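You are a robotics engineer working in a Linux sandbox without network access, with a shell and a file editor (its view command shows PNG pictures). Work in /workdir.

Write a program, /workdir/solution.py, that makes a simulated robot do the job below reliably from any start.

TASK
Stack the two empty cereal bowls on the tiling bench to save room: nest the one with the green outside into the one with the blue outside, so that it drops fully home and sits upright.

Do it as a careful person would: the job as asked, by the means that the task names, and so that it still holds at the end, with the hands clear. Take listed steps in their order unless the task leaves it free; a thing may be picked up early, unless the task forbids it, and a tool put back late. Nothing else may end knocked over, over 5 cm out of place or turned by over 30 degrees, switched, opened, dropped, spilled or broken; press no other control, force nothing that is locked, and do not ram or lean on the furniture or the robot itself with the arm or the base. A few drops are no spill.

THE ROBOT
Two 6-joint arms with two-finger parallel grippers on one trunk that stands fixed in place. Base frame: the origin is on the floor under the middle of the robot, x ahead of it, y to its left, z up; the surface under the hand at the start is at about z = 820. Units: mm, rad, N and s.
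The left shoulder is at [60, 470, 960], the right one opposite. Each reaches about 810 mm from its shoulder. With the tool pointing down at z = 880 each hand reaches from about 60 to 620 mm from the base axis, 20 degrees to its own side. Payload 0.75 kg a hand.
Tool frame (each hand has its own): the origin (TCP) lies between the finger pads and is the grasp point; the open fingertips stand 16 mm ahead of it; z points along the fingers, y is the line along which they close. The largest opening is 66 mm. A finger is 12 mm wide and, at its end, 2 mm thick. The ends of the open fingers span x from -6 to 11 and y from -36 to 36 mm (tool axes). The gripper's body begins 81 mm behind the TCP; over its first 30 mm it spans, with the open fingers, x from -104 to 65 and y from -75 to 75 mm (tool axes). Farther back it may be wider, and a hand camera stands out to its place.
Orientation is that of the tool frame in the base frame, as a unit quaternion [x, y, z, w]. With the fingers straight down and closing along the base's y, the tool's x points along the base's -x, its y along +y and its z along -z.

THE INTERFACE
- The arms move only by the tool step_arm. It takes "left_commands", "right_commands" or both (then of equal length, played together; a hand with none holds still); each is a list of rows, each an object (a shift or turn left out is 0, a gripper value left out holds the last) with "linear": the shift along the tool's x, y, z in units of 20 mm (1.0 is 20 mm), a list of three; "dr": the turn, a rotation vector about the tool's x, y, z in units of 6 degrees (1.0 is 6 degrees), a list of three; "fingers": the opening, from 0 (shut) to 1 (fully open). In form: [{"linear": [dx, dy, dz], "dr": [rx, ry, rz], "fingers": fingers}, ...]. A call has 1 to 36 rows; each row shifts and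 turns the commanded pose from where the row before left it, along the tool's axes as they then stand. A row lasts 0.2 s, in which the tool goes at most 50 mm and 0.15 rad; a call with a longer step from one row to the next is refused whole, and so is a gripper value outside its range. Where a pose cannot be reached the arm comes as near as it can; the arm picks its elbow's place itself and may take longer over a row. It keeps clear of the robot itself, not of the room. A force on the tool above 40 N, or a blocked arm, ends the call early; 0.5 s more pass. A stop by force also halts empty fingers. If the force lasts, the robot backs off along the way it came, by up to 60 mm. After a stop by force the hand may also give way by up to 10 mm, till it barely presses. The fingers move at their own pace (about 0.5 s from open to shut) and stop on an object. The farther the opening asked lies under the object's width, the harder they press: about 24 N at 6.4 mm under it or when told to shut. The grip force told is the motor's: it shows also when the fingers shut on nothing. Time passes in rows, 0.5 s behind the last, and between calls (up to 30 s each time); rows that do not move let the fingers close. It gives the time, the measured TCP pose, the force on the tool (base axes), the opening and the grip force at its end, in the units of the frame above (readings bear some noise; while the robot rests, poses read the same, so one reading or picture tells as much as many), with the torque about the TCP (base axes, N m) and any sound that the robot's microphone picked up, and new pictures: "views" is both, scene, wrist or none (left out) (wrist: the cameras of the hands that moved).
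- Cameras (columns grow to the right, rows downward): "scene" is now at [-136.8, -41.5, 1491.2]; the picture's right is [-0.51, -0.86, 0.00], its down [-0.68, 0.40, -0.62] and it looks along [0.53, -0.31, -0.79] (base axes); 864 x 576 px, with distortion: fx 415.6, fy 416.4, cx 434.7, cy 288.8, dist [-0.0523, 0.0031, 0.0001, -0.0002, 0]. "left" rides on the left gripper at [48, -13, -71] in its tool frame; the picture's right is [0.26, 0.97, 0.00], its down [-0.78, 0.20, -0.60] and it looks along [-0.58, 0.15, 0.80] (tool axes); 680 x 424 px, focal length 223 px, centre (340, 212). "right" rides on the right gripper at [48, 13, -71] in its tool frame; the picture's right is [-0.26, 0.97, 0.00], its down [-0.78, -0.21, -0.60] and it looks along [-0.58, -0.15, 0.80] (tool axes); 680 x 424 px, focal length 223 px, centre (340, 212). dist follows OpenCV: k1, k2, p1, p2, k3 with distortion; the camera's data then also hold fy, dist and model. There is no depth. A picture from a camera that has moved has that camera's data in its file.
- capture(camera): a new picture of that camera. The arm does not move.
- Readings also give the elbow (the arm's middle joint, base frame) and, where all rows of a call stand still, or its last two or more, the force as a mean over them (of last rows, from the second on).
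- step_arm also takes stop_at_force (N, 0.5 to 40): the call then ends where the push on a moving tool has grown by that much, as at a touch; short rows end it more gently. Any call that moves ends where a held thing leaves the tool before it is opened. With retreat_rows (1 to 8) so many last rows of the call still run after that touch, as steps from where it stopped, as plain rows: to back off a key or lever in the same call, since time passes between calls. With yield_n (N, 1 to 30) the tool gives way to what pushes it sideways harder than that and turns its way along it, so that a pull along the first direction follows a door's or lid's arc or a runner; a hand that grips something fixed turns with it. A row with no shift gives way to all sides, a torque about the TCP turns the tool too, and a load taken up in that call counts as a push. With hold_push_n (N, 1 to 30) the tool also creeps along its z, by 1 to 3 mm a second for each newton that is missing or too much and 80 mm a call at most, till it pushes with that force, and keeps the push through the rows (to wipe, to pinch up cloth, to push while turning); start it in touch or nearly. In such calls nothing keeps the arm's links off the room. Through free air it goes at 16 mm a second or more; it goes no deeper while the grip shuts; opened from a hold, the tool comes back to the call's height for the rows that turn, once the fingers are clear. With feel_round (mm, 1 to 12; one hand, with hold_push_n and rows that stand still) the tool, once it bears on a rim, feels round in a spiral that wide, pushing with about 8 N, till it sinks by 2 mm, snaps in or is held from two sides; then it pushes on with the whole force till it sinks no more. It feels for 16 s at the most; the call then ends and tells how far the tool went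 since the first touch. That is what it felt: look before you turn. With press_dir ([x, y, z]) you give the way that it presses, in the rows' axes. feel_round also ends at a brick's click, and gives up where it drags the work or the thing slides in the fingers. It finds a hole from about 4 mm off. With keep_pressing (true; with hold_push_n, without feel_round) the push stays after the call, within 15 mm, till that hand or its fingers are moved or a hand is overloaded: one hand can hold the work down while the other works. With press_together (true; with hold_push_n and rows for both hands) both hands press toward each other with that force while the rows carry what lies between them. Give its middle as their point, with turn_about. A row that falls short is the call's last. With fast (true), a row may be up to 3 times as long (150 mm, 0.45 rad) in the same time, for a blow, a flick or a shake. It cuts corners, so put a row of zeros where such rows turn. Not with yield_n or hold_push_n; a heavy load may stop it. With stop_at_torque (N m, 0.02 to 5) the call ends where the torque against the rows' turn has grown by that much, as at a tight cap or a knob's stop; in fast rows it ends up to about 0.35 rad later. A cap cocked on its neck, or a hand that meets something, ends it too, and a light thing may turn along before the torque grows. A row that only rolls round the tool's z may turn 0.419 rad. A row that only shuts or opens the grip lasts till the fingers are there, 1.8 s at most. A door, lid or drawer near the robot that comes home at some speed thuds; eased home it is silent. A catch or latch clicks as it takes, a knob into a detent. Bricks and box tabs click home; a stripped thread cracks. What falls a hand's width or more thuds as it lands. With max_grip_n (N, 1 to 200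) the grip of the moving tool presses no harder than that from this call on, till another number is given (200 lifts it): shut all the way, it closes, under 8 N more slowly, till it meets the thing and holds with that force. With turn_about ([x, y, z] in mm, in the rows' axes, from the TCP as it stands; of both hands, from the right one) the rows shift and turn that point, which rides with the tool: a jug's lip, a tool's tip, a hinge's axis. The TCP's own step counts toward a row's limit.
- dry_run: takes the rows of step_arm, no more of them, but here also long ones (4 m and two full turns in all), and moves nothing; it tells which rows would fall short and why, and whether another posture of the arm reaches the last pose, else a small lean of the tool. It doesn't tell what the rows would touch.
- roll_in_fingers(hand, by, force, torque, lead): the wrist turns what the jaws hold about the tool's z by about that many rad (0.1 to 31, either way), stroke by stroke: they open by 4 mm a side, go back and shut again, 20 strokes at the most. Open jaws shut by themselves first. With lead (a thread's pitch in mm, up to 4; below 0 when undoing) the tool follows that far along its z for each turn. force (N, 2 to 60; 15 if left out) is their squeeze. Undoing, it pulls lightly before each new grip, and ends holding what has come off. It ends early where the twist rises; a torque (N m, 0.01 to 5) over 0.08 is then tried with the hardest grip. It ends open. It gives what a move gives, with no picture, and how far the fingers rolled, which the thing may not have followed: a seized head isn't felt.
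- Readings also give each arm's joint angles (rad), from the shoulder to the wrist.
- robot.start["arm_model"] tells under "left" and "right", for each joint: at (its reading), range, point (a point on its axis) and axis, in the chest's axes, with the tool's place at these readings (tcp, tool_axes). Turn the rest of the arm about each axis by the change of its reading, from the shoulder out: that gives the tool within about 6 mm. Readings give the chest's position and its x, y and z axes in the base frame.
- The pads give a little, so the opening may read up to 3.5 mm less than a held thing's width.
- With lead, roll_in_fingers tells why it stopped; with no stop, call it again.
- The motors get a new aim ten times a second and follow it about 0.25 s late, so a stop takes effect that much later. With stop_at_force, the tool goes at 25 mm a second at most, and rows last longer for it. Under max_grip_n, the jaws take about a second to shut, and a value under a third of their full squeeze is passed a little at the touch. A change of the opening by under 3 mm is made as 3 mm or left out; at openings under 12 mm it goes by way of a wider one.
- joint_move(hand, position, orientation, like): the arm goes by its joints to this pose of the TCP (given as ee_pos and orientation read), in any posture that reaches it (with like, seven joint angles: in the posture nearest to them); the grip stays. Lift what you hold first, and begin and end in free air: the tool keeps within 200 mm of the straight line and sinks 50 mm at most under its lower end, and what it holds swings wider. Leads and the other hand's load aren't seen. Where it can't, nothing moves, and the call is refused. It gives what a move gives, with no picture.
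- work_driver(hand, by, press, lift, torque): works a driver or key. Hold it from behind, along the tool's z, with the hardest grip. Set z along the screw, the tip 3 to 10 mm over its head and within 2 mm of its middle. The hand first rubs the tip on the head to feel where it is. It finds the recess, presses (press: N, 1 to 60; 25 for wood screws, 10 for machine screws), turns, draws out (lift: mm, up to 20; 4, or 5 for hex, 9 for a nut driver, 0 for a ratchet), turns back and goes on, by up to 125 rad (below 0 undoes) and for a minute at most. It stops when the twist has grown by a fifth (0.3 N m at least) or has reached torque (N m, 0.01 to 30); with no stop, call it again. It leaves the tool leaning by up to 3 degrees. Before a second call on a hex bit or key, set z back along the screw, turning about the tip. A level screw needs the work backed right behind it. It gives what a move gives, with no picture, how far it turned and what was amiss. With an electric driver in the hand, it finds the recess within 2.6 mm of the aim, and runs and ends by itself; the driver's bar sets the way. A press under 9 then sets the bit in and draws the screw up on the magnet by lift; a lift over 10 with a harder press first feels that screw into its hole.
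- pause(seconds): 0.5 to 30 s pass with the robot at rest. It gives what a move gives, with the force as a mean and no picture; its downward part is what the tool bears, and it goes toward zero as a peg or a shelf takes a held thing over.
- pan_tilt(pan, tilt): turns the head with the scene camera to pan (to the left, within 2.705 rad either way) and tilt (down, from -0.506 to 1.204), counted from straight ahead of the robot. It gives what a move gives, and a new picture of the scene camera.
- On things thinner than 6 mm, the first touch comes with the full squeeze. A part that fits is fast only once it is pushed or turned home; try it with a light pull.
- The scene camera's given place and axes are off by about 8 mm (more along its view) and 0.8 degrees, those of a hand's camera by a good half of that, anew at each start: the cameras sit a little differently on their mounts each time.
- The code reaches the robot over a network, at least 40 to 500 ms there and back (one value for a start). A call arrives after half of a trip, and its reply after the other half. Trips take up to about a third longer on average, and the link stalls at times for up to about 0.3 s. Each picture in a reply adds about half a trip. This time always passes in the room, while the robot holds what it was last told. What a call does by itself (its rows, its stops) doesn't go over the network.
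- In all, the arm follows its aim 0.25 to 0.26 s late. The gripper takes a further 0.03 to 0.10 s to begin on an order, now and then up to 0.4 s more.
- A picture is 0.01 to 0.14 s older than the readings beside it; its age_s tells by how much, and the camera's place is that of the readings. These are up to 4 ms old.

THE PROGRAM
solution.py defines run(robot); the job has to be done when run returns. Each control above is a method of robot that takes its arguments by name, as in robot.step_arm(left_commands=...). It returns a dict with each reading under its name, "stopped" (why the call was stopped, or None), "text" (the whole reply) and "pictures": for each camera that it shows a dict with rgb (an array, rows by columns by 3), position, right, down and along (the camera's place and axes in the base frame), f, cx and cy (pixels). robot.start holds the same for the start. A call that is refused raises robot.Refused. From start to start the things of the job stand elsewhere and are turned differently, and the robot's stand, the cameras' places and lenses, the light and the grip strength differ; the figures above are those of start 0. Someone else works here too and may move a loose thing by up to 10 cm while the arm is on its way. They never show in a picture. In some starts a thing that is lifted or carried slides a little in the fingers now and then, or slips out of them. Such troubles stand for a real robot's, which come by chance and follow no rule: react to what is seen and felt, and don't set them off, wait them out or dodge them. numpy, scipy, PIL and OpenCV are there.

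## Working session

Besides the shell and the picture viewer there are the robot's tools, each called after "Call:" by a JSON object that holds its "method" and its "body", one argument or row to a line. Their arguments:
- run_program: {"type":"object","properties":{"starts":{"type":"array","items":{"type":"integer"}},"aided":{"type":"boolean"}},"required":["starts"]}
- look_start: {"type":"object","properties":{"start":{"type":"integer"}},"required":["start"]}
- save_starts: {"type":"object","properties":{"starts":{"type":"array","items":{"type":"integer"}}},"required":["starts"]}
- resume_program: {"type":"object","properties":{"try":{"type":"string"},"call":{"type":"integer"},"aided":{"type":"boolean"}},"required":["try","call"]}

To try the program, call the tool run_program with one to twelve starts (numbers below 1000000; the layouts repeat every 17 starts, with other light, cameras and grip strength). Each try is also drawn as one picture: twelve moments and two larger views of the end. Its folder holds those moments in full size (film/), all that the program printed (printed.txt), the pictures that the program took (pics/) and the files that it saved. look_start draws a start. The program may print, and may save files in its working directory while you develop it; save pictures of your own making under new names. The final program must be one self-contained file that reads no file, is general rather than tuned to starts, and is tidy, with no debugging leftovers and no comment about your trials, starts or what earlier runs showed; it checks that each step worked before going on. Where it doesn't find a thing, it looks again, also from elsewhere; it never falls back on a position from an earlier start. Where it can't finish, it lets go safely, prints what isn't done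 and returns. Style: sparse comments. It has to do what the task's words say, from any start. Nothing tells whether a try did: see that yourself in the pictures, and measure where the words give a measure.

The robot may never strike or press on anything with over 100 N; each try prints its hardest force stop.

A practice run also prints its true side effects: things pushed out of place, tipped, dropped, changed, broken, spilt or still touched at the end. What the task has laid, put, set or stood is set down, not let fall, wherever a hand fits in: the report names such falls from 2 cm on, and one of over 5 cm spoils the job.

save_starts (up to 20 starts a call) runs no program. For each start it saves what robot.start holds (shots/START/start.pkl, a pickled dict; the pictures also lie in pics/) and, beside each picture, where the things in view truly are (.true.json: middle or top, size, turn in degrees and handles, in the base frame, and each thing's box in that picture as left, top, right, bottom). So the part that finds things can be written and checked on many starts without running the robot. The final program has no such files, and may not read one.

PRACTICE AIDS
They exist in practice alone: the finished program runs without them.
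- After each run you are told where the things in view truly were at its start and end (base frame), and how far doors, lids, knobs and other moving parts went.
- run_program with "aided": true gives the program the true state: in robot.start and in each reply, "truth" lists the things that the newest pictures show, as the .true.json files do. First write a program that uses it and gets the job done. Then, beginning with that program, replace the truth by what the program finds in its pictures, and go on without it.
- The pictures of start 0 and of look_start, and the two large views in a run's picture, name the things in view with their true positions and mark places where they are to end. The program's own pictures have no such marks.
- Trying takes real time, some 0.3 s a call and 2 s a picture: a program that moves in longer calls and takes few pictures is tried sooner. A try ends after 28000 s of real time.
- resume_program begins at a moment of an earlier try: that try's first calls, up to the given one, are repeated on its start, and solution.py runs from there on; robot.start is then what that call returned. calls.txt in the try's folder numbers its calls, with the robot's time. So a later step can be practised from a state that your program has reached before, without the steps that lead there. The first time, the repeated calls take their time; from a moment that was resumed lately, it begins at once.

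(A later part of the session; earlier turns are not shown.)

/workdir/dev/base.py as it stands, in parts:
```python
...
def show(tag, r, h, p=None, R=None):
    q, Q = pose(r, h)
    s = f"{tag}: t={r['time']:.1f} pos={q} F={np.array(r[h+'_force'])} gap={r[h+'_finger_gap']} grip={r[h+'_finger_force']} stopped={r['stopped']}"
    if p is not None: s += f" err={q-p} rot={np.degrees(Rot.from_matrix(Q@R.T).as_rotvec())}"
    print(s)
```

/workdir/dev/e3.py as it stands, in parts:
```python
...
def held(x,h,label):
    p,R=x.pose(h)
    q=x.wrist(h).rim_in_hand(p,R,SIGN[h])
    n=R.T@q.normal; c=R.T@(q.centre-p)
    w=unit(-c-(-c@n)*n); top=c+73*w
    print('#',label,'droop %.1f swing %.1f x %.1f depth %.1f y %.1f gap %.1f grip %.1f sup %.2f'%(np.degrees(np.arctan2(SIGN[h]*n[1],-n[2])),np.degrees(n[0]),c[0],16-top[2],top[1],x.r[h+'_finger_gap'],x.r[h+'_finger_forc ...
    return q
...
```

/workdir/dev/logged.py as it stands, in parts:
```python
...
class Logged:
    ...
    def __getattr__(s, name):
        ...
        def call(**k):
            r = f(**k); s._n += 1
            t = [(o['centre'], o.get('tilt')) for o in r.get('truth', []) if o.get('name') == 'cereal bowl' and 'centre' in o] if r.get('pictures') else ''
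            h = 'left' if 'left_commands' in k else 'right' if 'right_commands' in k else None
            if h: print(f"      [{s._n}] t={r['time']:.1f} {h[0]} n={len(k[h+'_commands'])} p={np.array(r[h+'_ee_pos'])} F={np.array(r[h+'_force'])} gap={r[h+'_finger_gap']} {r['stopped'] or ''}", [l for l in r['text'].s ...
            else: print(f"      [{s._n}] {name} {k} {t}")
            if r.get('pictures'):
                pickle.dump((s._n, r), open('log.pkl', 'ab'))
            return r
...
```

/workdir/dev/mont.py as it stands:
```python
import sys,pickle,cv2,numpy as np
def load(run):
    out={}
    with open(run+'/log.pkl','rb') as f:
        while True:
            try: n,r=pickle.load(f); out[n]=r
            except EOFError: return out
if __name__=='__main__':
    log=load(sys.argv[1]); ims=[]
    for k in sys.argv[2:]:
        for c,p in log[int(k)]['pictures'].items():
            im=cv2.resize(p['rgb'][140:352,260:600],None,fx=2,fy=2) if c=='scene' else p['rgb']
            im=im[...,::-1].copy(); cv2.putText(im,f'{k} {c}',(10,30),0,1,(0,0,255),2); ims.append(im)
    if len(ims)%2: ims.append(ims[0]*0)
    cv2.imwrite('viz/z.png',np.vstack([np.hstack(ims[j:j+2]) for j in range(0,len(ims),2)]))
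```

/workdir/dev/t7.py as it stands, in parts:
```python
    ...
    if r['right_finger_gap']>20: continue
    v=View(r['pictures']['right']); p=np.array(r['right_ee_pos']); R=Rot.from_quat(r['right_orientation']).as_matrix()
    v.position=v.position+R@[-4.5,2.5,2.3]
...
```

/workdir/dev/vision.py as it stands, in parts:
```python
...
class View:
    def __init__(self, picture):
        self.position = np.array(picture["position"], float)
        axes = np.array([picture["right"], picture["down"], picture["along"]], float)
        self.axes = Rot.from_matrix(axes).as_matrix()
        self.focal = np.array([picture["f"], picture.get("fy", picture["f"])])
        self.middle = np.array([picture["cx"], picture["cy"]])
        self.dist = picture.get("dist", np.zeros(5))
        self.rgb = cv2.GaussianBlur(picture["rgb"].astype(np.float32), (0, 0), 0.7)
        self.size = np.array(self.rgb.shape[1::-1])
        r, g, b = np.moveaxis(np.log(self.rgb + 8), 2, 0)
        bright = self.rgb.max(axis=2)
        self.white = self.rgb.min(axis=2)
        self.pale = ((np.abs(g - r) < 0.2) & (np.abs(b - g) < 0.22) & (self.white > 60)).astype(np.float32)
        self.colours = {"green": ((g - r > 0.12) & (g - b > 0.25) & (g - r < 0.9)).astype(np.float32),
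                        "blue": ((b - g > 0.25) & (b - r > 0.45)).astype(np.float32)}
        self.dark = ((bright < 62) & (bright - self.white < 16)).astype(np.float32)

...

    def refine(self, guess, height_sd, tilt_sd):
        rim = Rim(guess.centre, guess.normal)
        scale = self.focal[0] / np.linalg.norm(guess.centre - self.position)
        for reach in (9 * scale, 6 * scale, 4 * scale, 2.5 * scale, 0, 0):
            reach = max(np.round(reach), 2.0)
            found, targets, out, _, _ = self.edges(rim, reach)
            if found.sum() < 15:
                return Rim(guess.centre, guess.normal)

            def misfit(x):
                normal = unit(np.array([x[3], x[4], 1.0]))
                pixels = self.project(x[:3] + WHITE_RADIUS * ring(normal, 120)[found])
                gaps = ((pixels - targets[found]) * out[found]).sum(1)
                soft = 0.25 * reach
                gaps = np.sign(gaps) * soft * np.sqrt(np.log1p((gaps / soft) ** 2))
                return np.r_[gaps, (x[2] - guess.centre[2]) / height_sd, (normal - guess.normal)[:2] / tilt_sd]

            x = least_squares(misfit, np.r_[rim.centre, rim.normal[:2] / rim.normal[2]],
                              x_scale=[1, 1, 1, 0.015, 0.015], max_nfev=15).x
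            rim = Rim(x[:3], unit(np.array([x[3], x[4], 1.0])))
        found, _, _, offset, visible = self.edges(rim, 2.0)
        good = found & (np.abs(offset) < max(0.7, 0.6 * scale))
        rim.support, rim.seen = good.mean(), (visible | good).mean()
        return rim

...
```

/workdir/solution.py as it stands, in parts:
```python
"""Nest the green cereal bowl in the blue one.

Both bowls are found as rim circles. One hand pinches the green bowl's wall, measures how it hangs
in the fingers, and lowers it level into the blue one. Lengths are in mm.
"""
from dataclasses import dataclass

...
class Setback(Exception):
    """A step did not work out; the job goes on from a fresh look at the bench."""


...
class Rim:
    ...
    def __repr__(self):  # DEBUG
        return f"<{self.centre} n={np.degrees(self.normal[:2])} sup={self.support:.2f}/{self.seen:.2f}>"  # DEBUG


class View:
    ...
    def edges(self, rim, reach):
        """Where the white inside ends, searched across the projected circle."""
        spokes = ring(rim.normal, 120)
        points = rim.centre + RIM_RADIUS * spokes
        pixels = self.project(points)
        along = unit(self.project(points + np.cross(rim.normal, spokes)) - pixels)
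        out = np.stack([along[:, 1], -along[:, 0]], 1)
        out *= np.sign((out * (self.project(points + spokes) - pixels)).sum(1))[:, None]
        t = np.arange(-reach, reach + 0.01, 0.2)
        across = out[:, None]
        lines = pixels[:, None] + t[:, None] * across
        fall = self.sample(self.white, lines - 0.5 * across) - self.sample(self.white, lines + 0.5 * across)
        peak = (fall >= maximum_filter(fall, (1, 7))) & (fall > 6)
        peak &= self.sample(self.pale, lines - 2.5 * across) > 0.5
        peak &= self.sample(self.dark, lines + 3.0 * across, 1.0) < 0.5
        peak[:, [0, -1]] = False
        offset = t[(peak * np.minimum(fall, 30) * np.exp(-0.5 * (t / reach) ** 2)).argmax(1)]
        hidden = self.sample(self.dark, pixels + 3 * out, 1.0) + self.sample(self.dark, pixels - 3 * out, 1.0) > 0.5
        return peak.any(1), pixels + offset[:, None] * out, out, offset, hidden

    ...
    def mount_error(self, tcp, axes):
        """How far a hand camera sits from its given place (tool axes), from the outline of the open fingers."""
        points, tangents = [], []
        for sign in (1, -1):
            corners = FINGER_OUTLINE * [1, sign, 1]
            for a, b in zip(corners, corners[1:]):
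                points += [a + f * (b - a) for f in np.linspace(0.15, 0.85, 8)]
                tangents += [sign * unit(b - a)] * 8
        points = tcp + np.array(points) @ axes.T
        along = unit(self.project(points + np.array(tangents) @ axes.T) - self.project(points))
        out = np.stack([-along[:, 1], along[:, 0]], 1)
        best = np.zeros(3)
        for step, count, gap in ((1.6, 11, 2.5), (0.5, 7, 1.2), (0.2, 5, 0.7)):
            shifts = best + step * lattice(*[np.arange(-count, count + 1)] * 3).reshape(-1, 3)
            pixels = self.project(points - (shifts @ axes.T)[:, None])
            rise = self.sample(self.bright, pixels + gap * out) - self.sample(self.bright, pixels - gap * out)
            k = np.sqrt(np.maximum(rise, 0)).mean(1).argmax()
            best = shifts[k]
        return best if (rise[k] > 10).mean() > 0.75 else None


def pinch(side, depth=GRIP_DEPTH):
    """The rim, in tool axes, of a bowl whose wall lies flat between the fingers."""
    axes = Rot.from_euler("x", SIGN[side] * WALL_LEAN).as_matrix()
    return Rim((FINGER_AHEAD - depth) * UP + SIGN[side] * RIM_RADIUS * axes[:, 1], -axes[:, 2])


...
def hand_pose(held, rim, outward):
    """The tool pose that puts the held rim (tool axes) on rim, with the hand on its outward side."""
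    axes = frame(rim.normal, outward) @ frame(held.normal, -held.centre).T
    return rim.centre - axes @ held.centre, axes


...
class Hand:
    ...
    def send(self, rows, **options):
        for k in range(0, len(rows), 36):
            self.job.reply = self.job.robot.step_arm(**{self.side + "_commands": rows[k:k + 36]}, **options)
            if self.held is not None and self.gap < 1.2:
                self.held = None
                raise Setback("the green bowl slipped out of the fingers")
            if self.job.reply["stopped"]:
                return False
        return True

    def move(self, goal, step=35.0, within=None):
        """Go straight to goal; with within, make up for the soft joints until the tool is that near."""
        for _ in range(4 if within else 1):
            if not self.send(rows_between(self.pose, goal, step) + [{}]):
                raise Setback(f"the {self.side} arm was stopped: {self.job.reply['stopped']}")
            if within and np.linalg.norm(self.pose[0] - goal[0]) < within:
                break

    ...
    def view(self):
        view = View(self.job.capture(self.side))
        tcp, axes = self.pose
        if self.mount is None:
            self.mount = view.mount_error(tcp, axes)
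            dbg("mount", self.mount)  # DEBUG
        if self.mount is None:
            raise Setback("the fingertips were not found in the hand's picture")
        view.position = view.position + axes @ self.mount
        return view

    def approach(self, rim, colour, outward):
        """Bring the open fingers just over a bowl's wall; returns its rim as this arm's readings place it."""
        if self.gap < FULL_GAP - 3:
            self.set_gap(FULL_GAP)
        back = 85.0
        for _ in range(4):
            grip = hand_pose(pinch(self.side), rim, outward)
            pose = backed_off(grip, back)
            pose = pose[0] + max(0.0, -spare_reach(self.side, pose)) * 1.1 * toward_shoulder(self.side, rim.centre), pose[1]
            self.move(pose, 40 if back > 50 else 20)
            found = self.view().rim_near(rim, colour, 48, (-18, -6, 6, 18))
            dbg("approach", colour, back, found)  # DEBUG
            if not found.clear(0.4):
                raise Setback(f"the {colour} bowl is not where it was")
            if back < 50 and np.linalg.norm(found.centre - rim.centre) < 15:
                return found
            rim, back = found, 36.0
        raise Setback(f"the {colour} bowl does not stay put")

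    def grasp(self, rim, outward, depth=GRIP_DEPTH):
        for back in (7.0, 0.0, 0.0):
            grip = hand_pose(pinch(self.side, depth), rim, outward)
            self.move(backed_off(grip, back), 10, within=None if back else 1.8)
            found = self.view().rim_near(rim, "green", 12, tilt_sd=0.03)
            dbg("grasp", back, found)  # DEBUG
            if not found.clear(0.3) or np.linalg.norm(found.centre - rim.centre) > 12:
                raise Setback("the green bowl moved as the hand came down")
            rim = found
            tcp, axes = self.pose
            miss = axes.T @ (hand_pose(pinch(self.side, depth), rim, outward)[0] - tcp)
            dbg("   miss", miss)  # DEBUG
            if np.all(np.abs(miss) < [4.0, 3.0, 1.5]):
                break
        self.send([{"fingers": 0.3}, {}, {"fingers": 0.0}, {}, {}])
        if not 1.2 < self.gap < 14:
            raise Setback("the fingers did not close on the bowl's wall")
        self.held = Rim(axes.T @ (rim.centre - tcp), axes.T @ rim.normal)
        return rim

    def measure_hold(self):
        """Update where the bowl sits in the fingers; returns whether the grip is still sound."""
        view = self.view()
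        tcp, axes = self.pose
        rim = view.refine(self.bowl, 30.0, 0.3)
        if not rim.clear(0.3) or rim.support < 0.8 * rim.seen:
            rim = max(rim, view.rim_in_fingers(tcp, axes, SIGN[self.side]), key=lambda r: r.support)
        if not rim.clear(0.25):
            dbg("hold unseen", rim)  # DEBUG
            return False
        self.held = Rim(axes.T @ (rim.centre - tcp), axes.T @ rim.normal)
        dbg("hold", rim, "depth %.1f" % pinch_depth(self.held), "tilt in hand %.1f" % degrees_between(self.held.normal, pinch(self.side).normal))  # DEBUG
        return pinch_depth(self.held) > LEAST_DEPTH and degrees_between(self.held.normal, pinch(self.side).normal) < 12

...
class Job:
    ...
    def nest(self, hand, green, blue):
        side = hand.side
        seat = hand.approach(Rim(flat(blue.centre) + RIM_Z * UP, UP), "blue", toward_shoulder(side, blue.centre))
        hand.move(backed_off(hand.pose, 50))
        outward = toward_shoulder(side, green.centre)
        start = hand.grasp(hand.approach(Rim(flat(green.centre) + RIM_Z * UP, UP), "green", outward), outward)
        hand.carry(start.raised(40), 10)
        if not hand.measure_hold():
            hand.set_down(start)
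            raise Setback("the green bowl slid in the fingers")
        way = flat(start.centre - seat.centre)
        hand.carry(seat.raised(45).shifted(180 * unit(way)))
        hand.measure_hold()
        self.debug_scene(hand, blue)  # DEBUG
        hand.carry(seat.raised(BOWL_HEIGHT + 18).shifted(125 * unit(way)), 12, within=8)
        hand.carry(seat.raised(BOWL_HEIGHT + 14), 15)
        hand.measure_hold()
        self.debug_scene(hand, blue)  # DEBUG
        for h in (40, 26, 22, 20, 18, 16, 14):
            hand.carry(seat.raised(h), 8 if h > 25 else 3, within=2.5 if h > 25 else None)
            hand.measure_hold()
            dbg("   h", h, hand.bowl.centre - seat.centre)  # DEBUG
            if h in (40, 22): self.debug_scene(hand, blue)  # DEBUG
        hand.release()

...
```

View /workdir/viz/z.png

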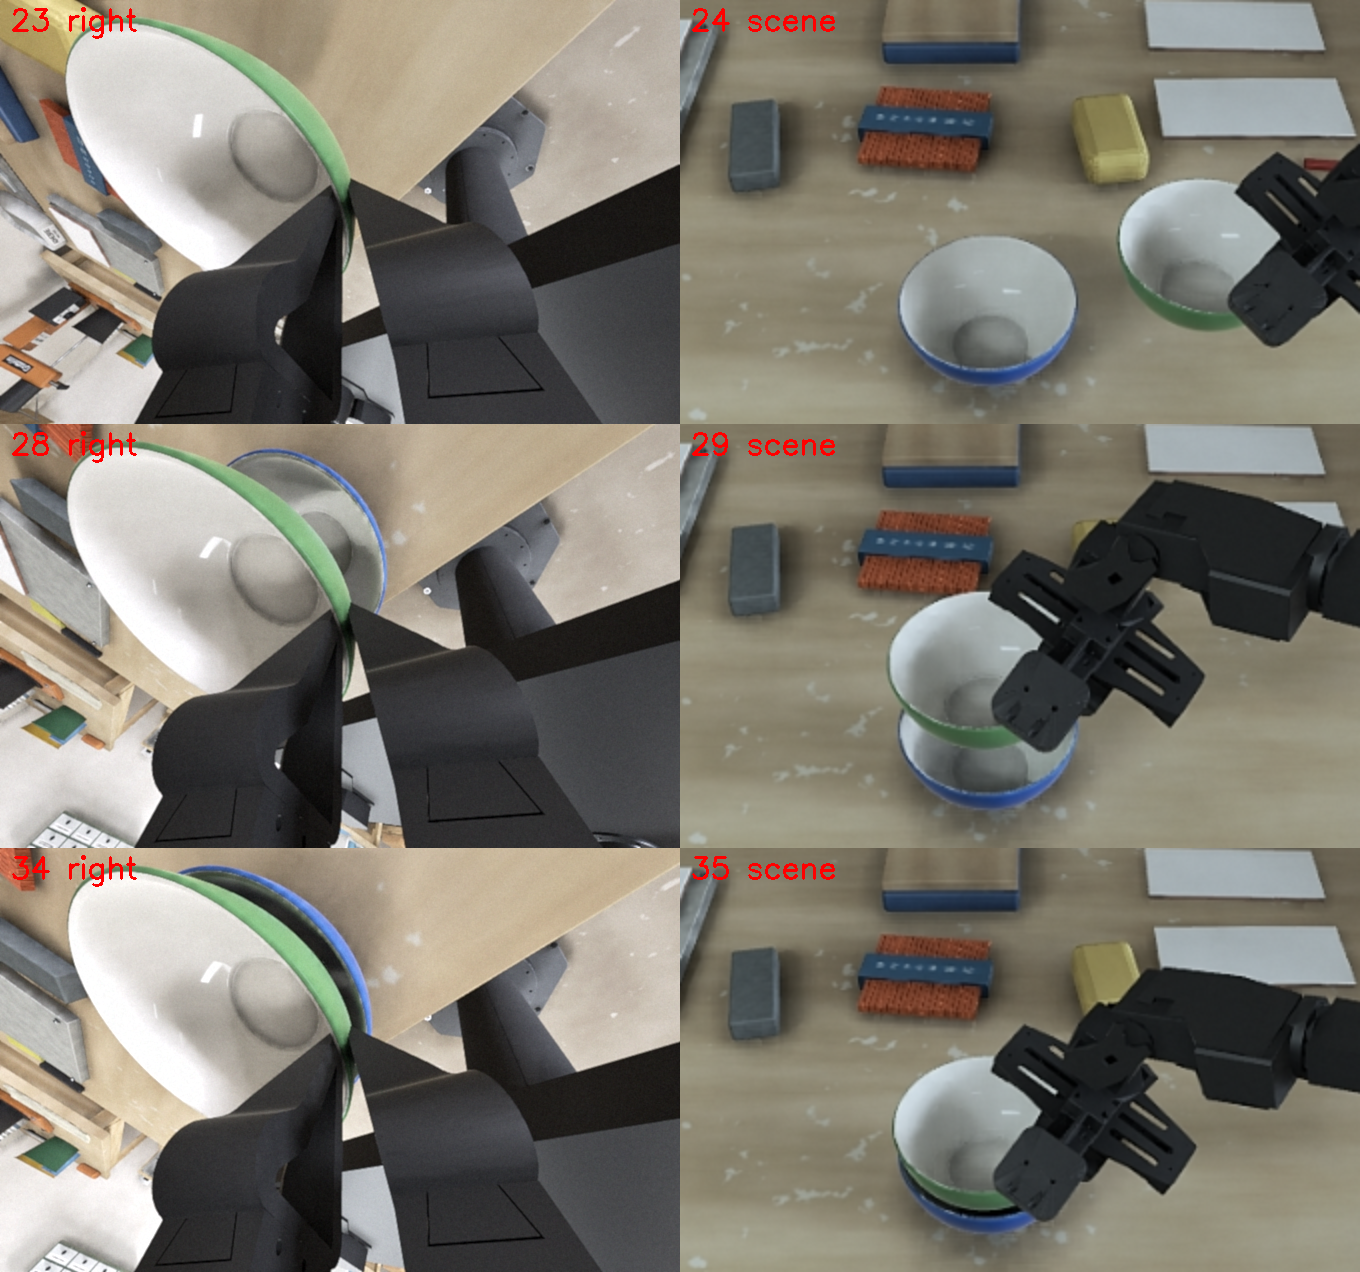

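```bash
cd /workdir; cp dev/main.py dev/main_v1.py; cat > dev/main.py <<'E'
"""Nest the green cereal bowl in the blue one.

Both bowls are found as rim circles. One hand pinches the green bowl's wall, measures how it hangs
in the fingers, and lowers it level into the blue one. Where no arm reaches both bowls, the green
one is first set down within reach of the other arm. Lengths are in mm.
"""
from dataclasses import dataclass

import cv2
import numpy as np
from scipy.ndimage import map_coordinates, maximum_filter
from scipy.optimize import least_squares
from scipy.spatial.transform import Rotation as Rot

UP = np.array([0.0, 0.0, 1.0])
SIGN = {"left": 1.0, "right": -1.0}
SHOULDER = {side: np.array([60.0, 470.0 * sign, 960.0]) for side, sign in SIGN.items()}
PARK = {side: np.array([290.0, 410.0 * sign, 1100.0]) for side, sign in SIGN.items()}
HEAD_POSES = [(0.0, 0.85), (0.4, 0.95), (-0.4, 0.95), (0.0, 1.15)]
WRIST_REACH = 592.0
NEST_REACH = 688.0  # from the shoulder to a bowl's middle, seen from above
HAND_LENGTH = 200.0
FINGER_AHEAD = 16.0
FULL_GAP = 66.0
FINGER_OUTLINE = np.array([[14.8, 48.2, -14.0], [9.0, 33.3, 17.0], [-1.0, 33.0, 16.5], [-11.9, 35.9, -14.0]])

BENCH_Z = 820.0
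BOWL_HEIGHT = 68.0
RIM_Z = BENCH_Z + BOWL_HEIGHT
RIM_RADIUS = 73.0
WALL_LEAN = np.radians(18.0)
NEST_RISE = 26.0  # of the inner bowl's rim over the outer one's
SEAT_PIVOT = 38.0  # a nested bowl rocks about a point this far above its rim
LEVEL_DEGREES = 3.5
GRIP_DEPTH = 19.0
LEAST_DEPTH = 12.0
CARRY_HEIGHT = 42.0
CROSS_HEIGHT = BOWL_HEIGHT + 18.0
BESIDE = 195.0  # between the middles of two bowls that stand well apart
ROUNDS = 14


def dbg(*a): print(*a)  # DEBUG


class Setback(Exception):
    """A step did not work out; the job goes on from a fresh look at the bench."""


def unit(v):
    return v / np.maximum(np.linalg.norm(v, axis=-1, keepdims=True), 1e-9)


def flat(v):
    return v * [1.0, 1.0, 0.0]


def apart(a, b):
    return np.linalg.norm(flat(a - b), axis=-1)


def degrees_between(a, b):
    return np.degrees(np.arccos(np.clip(a @ b, -1, 1)))


def ring(normal, count):
    normal = normal[..., None, :]
    a = unit(np.cross([0.0, 1.0, 0.0], normal))
    t = np.linspace(0, 2 * np.pi, count, endpoint=False)[:, None]
    return np.cos(t) * a + np.sin(t) * np.cross(normal, a)


def lattice(*steps):
    return np.stack(np.meshgrid(*steps, indexing="ij"), -1).astype(float)


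def frame(normal, outward):
    outward = unit(outward - (outward @ normal) * normal)
    return np.stack([outward, np.cross(normal, outward), normal], 1)


@dataclass
class Rim:
    centre: np.ndarray
    normal: np.ndarray
    support: float = 0.0  # share of the circle that lies on an edge in the picture
    seen: float = 1.0  # share of the circle that the robot and the picture's border leave in view

    def shifted(self, by):
        return Rim(self.centre + by, self.normal)

    def raised(self, height):
        return self.shifted(height * self.normal)

    def moved_to(self, place):
        return self.shifted(flat(place - self.centre))

    def levelled(self, up):
        """Where a bowl that lies rocked in another one has its rim once it is level."""
        return Rim(self.centre + SEAT_PIVOT * (self.normal - up), up)

    def like(self, other):
        """Whether both are about equally high and equally tilted."""
        return abs(self.centre[2] - other.centre[2]) < 13 and degrees_between(self.normal, other.normal) < 6

    def clear(self, least):
        return self.support >= max(least, 0.6 * self.seen)

    def __repr__(self):  # DEBUG
        return f"<{self.centre} n={np.degrees(self.normal[:2])} sup={self.support:.2f}/{self.seen:.2f}>"  # DEBUG


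STANDING = Rim(RIM_Z * UP, UP)


class View:
    def __init__(self, picture):
        self.position = np.array(picture["position"], float)
        self.axes = Rot.from_matrix([picture["right"], picture["down"], picture["along"]]).as_matrix()
        self.focal = np.array([picture["f"], picture.get("fy", picture["f"])])
        self.middle = np.array([picture["cx"], picture["cy"]])
        self.dist = picture.get("dist", np.zeros(5))
        rgb = cv2.GaussianBlur(picture["rgb"].astype(np.float32), (0, 0), 0.7)
        self.logs = r, g, b = np.moveaxis(np.log(rgb + 8), 2, 0)
        self.bright, self.white = rgb.max(axis=2), rgb.min(axis=2)
        self.pale = np.float32((np.abs(g - r) < 0.2) & (np.abs(b - g) < 0.22) & (self.white > 60))
        self.dark = np.float32((self.bright < 62) & (self.bright - self.white < 16))
        self.colours = {"green": np.float32((g - r > 0.12) & (g - r < 0.9) & (g - b > 0.25)),
                        "blue": np.float32((b - g > 0.25) & (b - r > 0.45))}

    def project(self, points):
        q = (points - self.position) @ self.axes.T
        xy = q[..., :2] / np.maximum(q[..., 2:], 1.0)
        r2 = np.minimum((xy ** 2).sum(-1, keepdims=True), 4.0)
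        return xy * (1 + self.dist[0] * r2 + self.dist[1] * r2 ** 2) * self.focal + self.middle

    @staticmethod
    def sample(image, pixels, outside=0.0):
        return map_coordinates(image, [pixels[..., 1], pixels[..., 0]], order=1, cval=outside)

    def rim_score(self, centres, normals, band):
        spokes = ring(normals, 40)
        inner = self.project(centres[..., None, :] + (RIM_RADIUS - band) * spokes)
        outer = self.project(centres[..., None, :] + (RIM_RADIUS + band) * spokes)
        a, b = self.sample(self.white, inner), self.sample(self.white, outer)
        step = np.clip((a - b) / (a + b + 1) / 0.15, 0, 1)
        return (step * self.sample(self.pale, inner) * (1 - self.sample(self.dark, outer, 1.0))).mean(-1)

    def edges(self, rim, reach):
        """Where the white inside ends, searched across the projected circle."""
        spokes = ring(rim.normal, 120)
        points = rim.centre + RIM_RADIUS * spokes
        pixels = self.project(points)
        along = unit(self.project(points + np.cross(rim.normal, spokes)) - pixels)
        out = np.stack([along[:, 1], -along[:, 0]], 1)
        out *= np.sign((out * (self.project(points + spokes) - pixels)).sum(1))[:, None]
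        t = np.arange(-reach, reach + 0.01, 0.2)
        across = out[:, None]
        lines = pixels[:, None] + t[:, None] * across
        fall = self.sample(self.white, lines - 0.5 * across) - self.sample(self.white, lines + 0.5 * across)
        peak = (fall >= maximum_filter(fall, (1, 7))) & (fall > 6)
        peak &= self.sample(self.pale, lines - 2.5 * across) > 0.5
        peak &= self.sample(self.dark, lines + 3.0 * across, 1.0) < 0.5
        peak[:, [0, -1]] = False
        offset = t[(peak * np.minimum(fall, 30) * np.exp(-0.5 * (t / reach) ** 2)).argmax(1)]
        hidden = self.sample(self.dark, pixels + 3 * out, 1.0) + self.sample(self.dark, pixels - 3 * out, 1.0) > 0.5
        return peak.any(1), pixels + offset[:, None] * out, out, offset, hidden

    def refine(self, guess, height_sd=30.0, tilt_sd=0.2):
        rim = guess
        scale = self.focal[0] / np.linalg.norm(guess.centre - self.position)
        for reach in (9, 6, 4, 2.5, 0, 0):
            reach = max(np.round(reach * scale), 2.0)
            found, targets, out, _, _ = self.edges(rim, reach)
            if found.sum() < 15:
                return Rim(guess.centre, guess.normal)

            def misfit(x):
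                normal = unit(np.r_[x[3:], 1.0])
                pixels = self.project(x[:3] + RIM_RADIUS * ring(normal, 120))
                gaps = ((pixels - targets) * out).sum(1)[found]
                soft = 0.25 * reach
                gaps = np.sign(gaps) * soft * np.sqrt(np.log1p((gaps / soft) ** 2))
                return np.r_[gaps, (x[2] - guess.centre[2]) / height_sd, (normal - guess.normal)[:2] / tilt_sd]

            x = least_squares(misfit, np.r_[rim.centre, rim.normal[:2] / rim.normal[2]],
                              x_scale=[1, 1, 1, 0.015, 0.015], max_nfev=15).x
            rim = Rim(x[:3], unit(np.r_[x[3:], 1.0]))
        found, _, _, offset, hidden = self.edges(rim, 2.0)
        good = found & (np.abs(offset) < max(0.7, 0.6 * scale))
        return Rim(rim.centre, rim.normal, good.mean(), (good | ~hidden).mean())

    def colour_share(self, rim, name):
        """How much of the wall under the rim has that colour, on the side that faces the camera."""
        spokes = ring(rim.normal, 90)
        facing = spokes[np.argsort(spokes @ (rim.centre - self.position))[:36]]
        wall = rim.centre + (RIM_RADIUS + 1) * facing - np.array([1.0, 4.0, 7.0])[:, None, None] * rim.normal
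        return self.sample(self.colours[name], self.project(wall)).max(0).mean()

    def colour(self, rim):
        name = max(self.colours, key=lambda name: self.colour_share(rim, name))
        return name if self.colour_share(rim, name) > 0.15 else None

    def rims(self, centres, normals, band=6.0, count=4, **priors):
        """Rims fitted from the best of a lattice of guesses, the best supported first."""
        score = self.rim_score(centres, normals, band)
        peaks = np.flatnonzero((score >= maximum_filter(score, 5)) & (score > 0.1))
        centres, normals = centres.reshape(-1, 3), np.broadcast_to(normals, centres.shape).reshape(-1, 3)
        rims = [self.refine(Rim(centres[k], normals[k]), **priors)
                for k in peaks[np.argsort(-score.ravel()[peaks])[:count]]]
        return sorted(rims, key=lambda rim: -rim.support)

    def best_rim(self, centres, normals, colour, **options):
        rims = self.rims(centres, normals, **options)
        return next((rim for rim in rims if self.colour(rim) == colour), STANDING)

    def rim_near(self, guess, colour, span, heights=(0,), **options):
        steps = np.arange(-span, span + 1, 6)
        return self.best_rim(guess.centre + lattice(steps, steps, heights), guess.normal, colour, **options)

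    def tipped_rims(self, near):
        steps, slopes = np.arange(-42, 43, 7), np.arange(-0.9, 0.91, 0.15)
        grid = lattice(steps, steps, slopes, slopes)
        centres = near + flat(grid[..., :3])
        return self.rims(centres, unit(flat(grid[..., [2, 3, 0]]) + UP), count=3, tilt_sd=0.4)

    def rim_in_fingers(self, tcp, axes, sign):
        grid = lattice(np.arange(4, 57, 4), np.arange(-24, 25, 6), np.arange(-20, 21, 5), np.arange(-18, 15, 4))
        turns = Rot.from_euler("xyz", grid.reshape(-1, 4)[:, :3] * [sign, 1, 1], degrees=True).as_matrix()
        turns = axes @ turns.reshape(*grid.shape[:-1], 3, 3)
        centres = tcp + grid[..., 3:] * axes[:, 2] + sign * RIM_RADIUS * turns[..., 1]
        return self.best_rim(centres, -turns[..., 2], "green", band=3.5, tilt_sd=0.3)

    def bare_share(self, spots, bowl):
        """How much of the bench round each spot is bare wood, or is covered by that bowl alone."""
        r, g, b = self.logs
        tones = np.stack([r - g, g - b, 0.25 * g])
        around = self.project(bowl.centre - BOWL_HEIGHT * UP + 130 * ring(UP, 60))
        wood = np.array([np.median(self.sample(tone, around)) for tone in tones])
        bare = np.float32(np.abs(tones - wood[:, None, None]).max(0) < 0.1)
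        outline = bowl.centre + 88 * ring(bowl.normal, 40) - np.array([0, BOWL_HEIGHT])[:, None, None] * bowl.normal
        cv2.fillConvexPoly(bare, cv2.convexHull(np.int32(self.project(outline.reshape(-1, 3)))), 1.0)
        disc = (np.array([30, 60, 85, 100])[:, None, None] * ring(UP, 24)).reshape(-1, 3)
        self.bare = bare  # DEBUG
        return self.sample(bare, self.project(spots[:, None] - BOWL_HEIGHT * UP + disc)).mean(1)

    def mount_error(self, tcp, axes):
        """How far a hand camera sits from its given place (tool axes), from the outline of the open fingers."""
        points, tangents = [], []
        for sign in (1, -1):
            corners = FINGER_OUTLINE * [1, sign, 1]
            for a, b in zip(corners, corners[1:]):
                points += [a + f * (b - a) for f in np.linspace(0.15, 0.85, 8)]
                tangents += [sign * unit(b - a)] * 8
        points = tcp + np.array(points) @ axes.T
        along = unit(self.project(points + np.array(tangents) @ axes.T) - self.project(points))
        out = np.stack([-along[:, 1], along[:, 0]], 1)
        best = np.zeros(3)
        for step, count, gap in ((1.6, 11, 2.5), (0.5, 7, 1.2), (0.2, 5, 0.7)):
            shifts = best + step * lattice(*[np.arange(-count, count + 1)] * 3).reshape(-1, 3)
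            pixels = self.project(points - (shifts @ axes.T)[:, None])
            rise = self.sample(self.bright, pixels + gap * out) - self.sample(self.bright, pixels - gap * out)
            k = np.sqrt(np.maximum(rise, 0)).mean(1).argmax()
            best = shifts[k]
        return best if (rise[k] > 10).mean() > 0.75 else None


def pinch(side, depth=GRIP_DEPTH):
    """The rim, in tool axes, of a bowl whose wall lies flat between the fingers."""
    axes = Rot.from_euler("x", SIGN[side] * WALL_LEAN).as_matrix()
    return Rim((FINGER_AHEAD - depth) * UP + SIGN[side] * RIM_RADIUS * axes[:, 1], -axes[:, 2])


def pinch_depth(held):
    return FINGER_AHEAD - (held.centre + RIM_RADIUS * frame(held.normal, -held.centre)[:, 0])[2]


def hand_pose(held, rim, outward):
    """The tool pose that puts the held rim (tool axes) on rim, with the hand on its outward side."""
    axes = frame(rim.normal, outward) @ frame(held.normal, -held.centre).T
    return rim.centre - axes @ held.centre, axes


def backed_off(pose, distance):
    return pose[0] - distance * pose[1][:, 2], pose[1]


def toward_shoulder(side, centre):
    return unit(flat(SHOULDER[side] - centre))


def spare_reach(side, pose):
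    return WRIST_REACH - np.linalg.norm(backed_off(pose, HAND_LENGTH)[0] - SHOULDER[side])


def best_grip(side, green, blue):
    """(merit, outward, depth) of the pinch in reach that best keeps the outer finger off the blue bowl."""
    sweep = [[x, y, FINGER_AHEAD] for x in (-6, 11) for y in range(2, 37, 4)]
    finger = np.vstack([sweep, FINGER_OUTLINE]) * [1, -SIGN[side], 1]
    grips = []
    for turn in (0, 15, -15, 30, -30, 45, -45):
        outward = Rot.from_euler("z", turn, degrees=True).apply(toward_shoulder(side, green.centre))
        for depth in (GRIP_DEPTH, 16.0, 13.0, 10.0):
            tcp, axes = hand_pose(pinch(side, depth), green, outward)
            points = tcp + finger @ axes.T
            room = np.maximum(points[:, 2] - blue.centre[2], apart(points, blue.centre) - RIM_RADIUS - 2).min()
            merit = 3 * min(room, 3) + 0.3 * min(room, 20) + min(spare_reach(side, (tcp, axes)), 0)
            grips.append((merit + depth - 0.05 * abs(turn), outward, depth))
    return max(grips, key=lambda grip: grip[0])


def rows_between(start, goal, step):
    """A straight move that starts and ends gently, in rows no longer than step."""
    (p0, r0), (p1, r1) = start, goal
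    spin = Rot.from_matrix(r0.T @ r1).as_rotvec()
    rows = max(np.linalg.norm(p1 - p0) / step, np.linalg.norm(spin) / min(0.14, step / 200), 0.1)
    t = np.linspace(0, 1, int(np.ceil(1.5 * rows)) + 1)
    done = t * t * (3 - 2 * t)
    return [{"linear": ((r0 @ Rot.from_rotvec(spin * a).as_matrix()).T @ (p1 - p0) * (b - a) / 20).tolist(),
             "dr": (np.degrees(spin) * (b - a) / 6).tolist()} for a, b in zip(done, done[1:])]


class Hand:
    """One arm. Its rims are placed by its own readings, so that their errors cancel."""

    def __init__(self, job, side):
        self.job, self.side = job, side
        self.mount = None
        self.held = None
        self.standing = STANDING

    @property
    def pose(self):
        reply = self.job.reply
        return np.array(reply[self.side + "_ee_pos"]), Rot.from_quat(reply[self.side + "_orientation"]).as_matrix()

    @property
    def gap(self):
        return self.job.reply[self.side + "_finger_gap"]

    @property
    def bowl(self):
        tcp, axes = self.pose
        return Rim(tcp + axes @ self.held.centre, axes @ self.held.normal)

    def height_over(self, seat):
        return (self.bowl.centre - seat.centre) @ seat.normal

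    def send(self, rows):
        for k in range(0, len(rows), 36):
            self.job.reply = self.job.robot.step_arm(**{self.side + "_commands": rows[k:k + 36]})
            if self.held is not None and self.gap < 1.2:
                self.held = None
                raise Setback("the green bowl slipped out of the fingers")
            if self.job.reply["stopped"]:
                raise Setback(f"the {self.side} arm was stopped: {self.job.reply['stopped']}")

    def move(self, goal, step=45.0, within=None):
        """Go straight to goal; with within, make up for the soft joints until the tool is that near."""
        for _ in range(4 if within else 1):
            self.send(rows_between(self.pose, goal, step) + [{}])
            if within and np.linalg.norm(self.pose[0] - goal[0]) < within:
                break

    def rise(self, height, step):
        tcp, axes = self.pose
        self.move((tcp + height * UP, axes), step)

    def set_gap(self, gap):
        self.send([{"fingers": gap / FULL_GAP}, {}, {}])

    def park(self):
        if np.linalg.norm(self.pose[0] - PARK[self.side]) < 40:
            return
        if self.pose[0][2] < RIM_Z + 90:
            self.rise(RIM_Z + 115 - self.pose[0][2], 25)
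        axes = hand_pose(pinch(self.side), STANDING, toward_shoulder(self.side, PARK[self.side]))[1]
        self.move((PARK[self.side], axes))

    def view(self):
        view = self.job.capture(self.side)
        tcp, axes = self.pose
        if self.mount is None:
            self.mount = view.mount_error(tcp, axes)
            dbg("mount", self.mount)  # DEBUG
        if self.mount is None:
            raise Setback("the fingertips were not found in the hand's picture")
        view.position = view.position + axes @ self.mount
        return view

    def hover(self, rim, outward, back, step=45.0):
        if self.gap < FULL_GAP - 3:
            self.set_gap(FULL_GAP)
        tcp, axes = backed_off(hand_pose(pinch(self.side), rim, outward), back)
        short = max(0.0, -spare_reach(self.side, (tcp, axes)))
        self.move((tcp + 1.1 * short * toward_shoulder(self.side, rim.centre), axes), step)

    def approach(self, guess, colour, outward):
        """Bring the open fingers just over a bowl's wall, and return its rim."""
        rim, back = guess, 85.0
        for _ in range(4):
            self.hover(rim, outward, back, 45 if back > 50 else 20)
            found = self.view().rim_near(rim, colour, 48, (-18, -6, 6, 18))
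            dbg("approach", colour, back, found)  # DEBUG
            if not found.clear(0.4):
                raise Setback(f"the {colour} bowl is not where it was")
            if back < 50 and np.linalg.norm(found.centre - rim.centre) < 15:
                if guess.like(STANDING):
                    self.standing = found
                return found
            rim, back = found, 36.0
        raise Setback(f"the {colour} bowl does not stay put")

    def grasp(self, rim, outward, depth):
        for back in (7.0, 0.0, 0.0):
            grip = hand_pose(pinch(self.side, depth), rim, outward)
            self.move(backed_off(grip, back), 10, within=None if back else 1.8)
            found = self.view().rim_near(rim, "green", 12, tilt_sd=0.03)
            dbg("grasp", back, found)  # DEBUG
            if not found.clear(0.3) or np.linalg.norm(found.centre - rim.centre) > 12:
                raise Setback("the green bowl moved as the hand came down")
            rim = found
            tcp, axes = self.pose
            miss = axes.T @ (hand_pose(pinch(self.side, depth), rim, outward)[0] - tcp)
            dbg("   miss", miss)  # DEBUG
            if np.all(np.abs(miss) < [4.0, 3.0, 1.5]):
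                break
        self.send([{"fingers": 0.3}, {}, {"fingers": 0.0}, {}, {}])
        if not 1.2 < self.gap < 14:
            self.release()
            raise Setback("the fingers did not close on the bowl's wall")
        self.held = Rim(axes.T @ (rim.centre - tcp), axes.T @ rim.normal)
        return rim

    def measure_hold(self, view=None):
        """Update where the bowl sits in the fingers; returns whether the grip is still sound."""
        view = view or self.view()
        tcp, axes = self.pose
        rim = view.refine(self.bowl, tilt_sd=0.3)
        if not rim.clear(0.3) or rim.support < 0.8 * rim.seen:
            rim = max(rim, view.rim_in_fingers(tcp, axes, SIGN[self.side]), key=lambda r: r.support)
        if not rim.clear(0.25):
            dbg("hold unseen", rim)  # DEBUG
            return False
        self.held = Rim(axes.T @ (rim.centre - tcp), axes.T @ rim.normal)
        dbg("hold", rim, "depth %.1f" % pinch_depth(self.held), "tilt in hand %.1f" % degrees_between(self.held.normal, pinch(self.side).normal))  # DEBUG
        return pinch_depth(self.held) > LEAST_DEPTH and degrees_between(self.held.normal, pinch(self.side).normal) < 12

    def carry(self, rim, step=20.0, within=None):
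        self.move(hand_pose(self.held, rim, toward_shoulder(self.side, rim.centre)), step, within)

    def set_down(self, seat):
        """Ease the bowl onto its seat in short steps, and let go without pressing on it."""
        self.carry(seat.raised(min(20.0, max(self.height_over(seat), 10.0))), 12)
        unspent = 0.0
        for _ in range(10):
            self.measure_hold()
            height = self.height_over(seat)
            dbg("   above %.1f unspent %.1f" % (height, unspent), self.bowl.centre - seat.centre)  # DEBUG
            if height < 1.0 or unspent > (8 if height < 8 else 26):
                break
            step = height - 7 if height > 12 else min(height + 0.5, 5.0)
            self.carry(seat.raised(height - step), 6)
            sunk = height - self.height_over(seat)
            unspent = 0.0 if sunk > 0.6 * step else unspent + step - sunk
        self.rise(min(unspent, 20.0) + 3, 6)
        self.release()

    def release(self):
        self.held = None
        self.set_gap(min(FULL_GAP, self.gap + 34))
        self.rise(60, 12)


class Job:
    def __init__(self, robot):
        self.robot, self.reply = robot, robot.start
        self.hands = {side: Hand(self, side) for side in SIGN}
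        self.green = self.blue = self.overview = None
        self.blue_in_view = STANDING  # as the overview's camera places it, errors included
        self.head_watches = False

    def capture(self, camera):
        reply = self.robot.capture(camera=camera)
        self.reply = {**self.reply, **reply}
        return View(reply["pictures"][camera])

    def outlooks(self):
        for pan, tilt in HEAD_POSES:
            self.reply = self.robot.pan_tilt(pan=pan, tilt=tilt)
            yield View(self.reply["pictures"]["scene"]), True
        for side, hand in self.hands.items():
            middle = STANDING.moved_to(np.array([400.0, 60.0 * SIGN[side], 0.0]))
            hand.hover(middle, toward_shoulder(side, middle.centre), 220)
            view = hand.view()
            hand.park()
            yield view, False

    def find_bowls(self, view):
        """Both rims as this view places them, with None for one that it does not show."""
        rims = view.rims(lattice(np.arange(200, 760, 6), np.arange(-520, 521, 6), [RIM_Z]), UP, count=5)
        dbg("rims", [(rim, view.colour(rim)) for rim in rims if rim.support > 0.3])  # DEBUG
        first = self.blue is None
        blue = next((rim for rim in rims if rim.clear(0.45) and view.colour(rim) == "blue"
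                     and (first or rim.like(self.blue_in_view))), None)
        green = next((rim for rim in rims if rim.clear(0.45) and view.colour(rim) == "green"), None)
        standing = blue or self.blue_in_view
        if green is None or green.support < 0.8:
            tipped = [rim for near in rims if near is not blue for rim in view.tipped_rims(near.centre)]
            tipped = [rim for rim in tipped if rim.clear(0.55) and not rim.like(standing)]
            dbg("tipped", tipped)  # DEBUG
            green = max(tipped + [green] * bool(green), key=lambda rim: rim.support, default=None)
        if green and not blue:
            under = green.levelled(standing.normal).raised(-NEST_RISE)
            dbg("under", under, view.colour_share(under, "blue"))  # DEBUG
            if view.colour_share(under, "blue") > 0.35:
                blue = standing.moved_to(under.centre)
        return green, blue

    def survey(self):
        for view, from_head in self.outlooks():
            green, blue = self.find_bowls(view)
            if green and blue:
                self.overview, self.blue_in_view, self.head_watches = view, blue, from_head
                self.green = Rim(green.centre + (RIM_Z - blue.centre[2]) * UP, unit(green.normal - flat(blue.normal)))
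                self.blue = STANDING.moved_to(blue.centre)
                dbg("survey", self.green, self.blue)  # DEBUG
                return
        raise Setback("the two bowls were not both found")

    def blue_stays(self):
        """Whether the head still sees the blue bowl where it was surveyed."""
        if not self.head_watches:
            return True
        view, priors = self.capture("scene"), {"height_sd": 1.0, "tilt_sd": 0.005}
        rim = view.refine(self.blue_in_view, **priors)
        dbg("   watch", rim, view.colour_share(rim, "blue"), "off %.1f" % apart(rim.centre, self.blue.centre))  # DEBUG
        if rim.support > 0.15 and view.colour(rim) == "blue" and apart(rim.centre, self.blue_in_view.centre) < 6:
            return True
        rim = view.rim_near(self.blue_in_view, "blue", 126, **priors)
        dbg("   search", rim)  # DEBUG
        if rim.support > 0.2:
            self.blue = STANDING.moved_to(rim.centre)
        return False

    def green_in_blue(self):
        return apart(self.green.levelled(UP).centre, self.blue.centre) < 20

    def done(self):
        rise = self.green.centre[2] - self.blue.centre[2]
        level = degrees_between(self.green.normal, UP) < LEVEL_DEGREES
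        return self.green_in_blue() and level and abs(rise - NEST_RISE) < 10

    def advance(self):
        def stretch(side, *rims):
            return max(apart(rim.centre, SHOULDER[side]) for rim in rims)

        if self.green_in_blue():
            return self.reseat(self.hands[max(SIGN, key=lambda side: best_grip(side, self.green, self.blue)[0])])
        both = min(SIGN, key=lambda side: stretch(side, self.green, self.blue))
        giver = min(SIGN, key=lambda side: stretch(side, self.green))
        taker = min(SIGN, key=lambda side: stretch(side, self.blue))
        if apart(self.green.centre, self.blue.centre) < 135 or not self.green.like(STANDING):
            self.pick_up(self.hands[giver])
            self.put_aside(self.hands[giver], taker)
        elif stretch(both, self.green, self.blue) < NEST_REACH or giver == taker:
            self.nest(self.hands[both])
        else:
            self.pick_up(self.hands[giver])
            self.put_aside(self.hands[giver], taker)

    def pick_up(self, hand):
        _, outward, depth = best_grip(hand.side, self.green, self.blue)
        dbg("pick", hand.side, outward, depth)  # DEBUG
        rim = hand.approach(self.green, "green", outward)
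        if not self.green_in_blue() and not self.blue_stays() and apart(self.green.centre, self.blue.centre) > 135:
            raise Setback("the blue bowl has been moved")
        rim = hand.grasp(rim, outward, depth)
        hand.rise(45, 10)
        if not hand.measure_hold() and depth == GRIP_DEPTH and not self.green_in_blue():
            raise Setback("the green bowl slid in the fingers")
        return rim

    def nest(self, hand):
        blue = hand.approach(self.blue, "blue", toward_shoulder(hand.side, self.blue.centre))
        hand.rise(50, 25)
        way = unit(flat(self.pick_up(hand).centre - blue.centre))
        if not self.blue_stays():
            raise Setback("the blue bowl has been moved")
        hand.carry(blue.raised(CARRY_HEIGHT).shifted(BESIDE * way))
        if not hand.measure_hold():
            raise Setback("the green bowl slid in the fingers")
        if not self.blue_stays():
            raise Setback("the blue bowl has been moved")
        hand.carry(blue.raised(CROSS_HEIGHT).shifted(128 * way), 15, within=9)
        hand.carry(blue.raised(CROSS_HEIGHT - 3))
        view = hand.view()
        hand.measure_hold(view)
        below = view.refine(blue, height_sd=1.0, tilt_sd=0.005)
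        dbg("   below", below, view.colour(below), below.centre - blue.centre)  # DEBUG
        if not self.blue_stays() and not (below.support > 0.15 and apart(below.centre, blue.centre) < 6):
            raise Setback("the blue bowl has been moved")
        hand.set_down(blue.raised(NEST_RISE))

    def reseat(self, hand):
        rim = self.pick_up(hand)
        seat = rim.levelled(unit(rim.normal - flat(self.green.normal)))
        hand.carry(seat.raised(22), 8)
        hand.set_down(seat)

    def put_aside(self, hand, taker=None):
        """Stand the held bowl on the nearest bare spot; with a taker, on one that this arm reaches easily."""
        here = hand.bowl.centre
        spots = lattice(np.arange(370, 600, 10), np.arange(-400, 401, 10), [RIM_Z]).reshape(-1, 3)
        cost = apart(spots, here) + 3000 * np.maximum(0.95 - self.overview.bare_share(spots, self.green), 0)
        cost += 10 * np.maximum(BESIDE + (20 if taker else -10) - apart(spots, self.blue.centre), 0)
        cost += 10 * np.maximum(apart(spots, SHOULDER[hand.side]) - NEST_REACH, 0)
        if taker:
            cost += 5 * np.maximum(apart(spots, SHOULDER[taker]) - NEST_REACH + 35, 0)
        spot = hand.standing.moved_to(spots[cost.argmin()])
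        dbg("put aside", spot, cost.min(), self.overview.bare_share(spots[[cost.argmin()]], self.green))  # DEBUG
        if apart(spot.centre, here) > 25:
            passing = apart(np.linspace(here, spot.centre, 20), self.blue.centre).min()
            height = CROSS_HEIGHT if passing < 145 else CARRY_HEIGHT
            if passing < 145:
                hand.carry(spot.moved_to(here).raised(height), 15, within=9)
            hand.carry(spot.raised(height))
        hand.set_down(spot)

    def clear_hands(self):
        for hand in self.hands.values():
            if hand.held is not None:
                hand.measure_hold()
                self.put_aside(hand)
            hand.park()


def run(robot):
    robot = Logged(robot)  # DEBUG
    job = Job(robot)
    for rounds_left in range(ROUNDS, -1, -1):
        try:
            job.clear_hands()
            job.survey()
            if job.done():
                print("Done: the green bowl sits level and fully home in the blue one.")
                return
            if rounds_left:
                job.advance()
        except (Setback, robot.Refused) as trouble:
            print(f"Setback: {trouble}.")
    print("Not done: the green bowl is not seen level and fully home in the blue one.")
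E
cat > dev/t8.py <<'E'
import sys,time; sys.path.insert(0,'dev')
exec(open('dev/main.py').read()); np.set_printoptions(precision=1,suppress=True,linewidth=200)
from mont import load
log=load('runs/006_start16')
class R: start=log[3]
job=Job(R)
v=View(log[3]['pictures']['scene']); t=time.time(); g,b=job.find_bowls(v); print(g,b,time.time()-t)
job.blue=b; job.blue_in_view=b
spots = lattice(np.arange(370, 600, 10), np.arange(-400, 401, 10), [RIM_Z]).reshape(-1, 3)
s=v.bare_share(spots,g)
im=log[3]['pictures']['scene']['rgb'][...,::-1].copy(); m=im.copy(); m[v.bare<.5]=(0,0,255)
for p,k in zip(v.project(spots-68*UP),s):
    if k>.95: cv2.circle(im,tuple(np.int32(p)),1,(0,200,0),-1)
cv2.imwrite('viz/z.png',np.vstack([im,m]))
v=View(log[54]['pictures']['scene']); t=time.time(); print(job.find_bowls(v),time.time()-t)
for n in (24,29,35):
    v=View(log[n]['pictures']['scene']); r=v.refine(b,height_sd=1.0,tilt_sd=.005); print(n,r,v.colour_share(r,'blue'),v.colour(r))
seat=Rim(np.array([402.7,47.5,889.5]),unit(np.array([-.021,.012,1])))
for n in (28,34):
    r=log[n]; v=View(r['pictures']['right']); ax=Rot.from_quat(r['right_orientation']).as_matrix() if 'right_orientation' in r else None
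    print(r.keys())
E
python3 dev/t8.py
```

```text
rims [(<[ 425.8 -179.3  895. ] n=[-1.5  1. ] sup=0.98/1.00>, 'green'), (<[404.6  36.1 895.2] n=[-1.7 -0.2] sup=0.96/0.97>, 'blue')]
<[ 425.8 -179.3  895. ] n=[-1.5  1. ] sup=0.98/1.00> <[404.6  36.1 895.2] n=[-1.7 -0.2] sup=0.96/0.97> 0.6987745761871338
rims [(<[393.9  22.7 922.9] n=[-4.  -4.7] sup=0.91/0.93>, 'green'), (<[ 707.2 -257.6  880.2] n=[ 0.6 -2.5] sup=0.33/1.00>, None)]
under <[393.2  19.8 896.7] n=[-1.7 -0.2] sup=0.00/1.00> 0.76185066
(<[393.9  22.7 922.9] n=[-4.  -4.7] sup=0.91/0.93>, <[393.2  19.8 895.2] n=[-1.7 -0.2] sup=0.00/1.00>) 0.6329343318939209
24 <[404.7  36.2 894.8] n=[-1.6 -0.1] sup=0.98/1.00> 0.7451819 blue
29 <[404.8  36.  895. ] n=[-1.7 -0.1] sup=0.36/0.78> 0.7330018 blue
35 <[404.6  36.1 895.2] n=[-1.7 -0.2] sup=0.00/1.00> 0.5349258 blue
dict_keys(['stopped', 'text', 'taken', 'truth', 'pictures'])
dict_keys(['stopped', 'text', 'taken', 'truth', 'pictures'])
```

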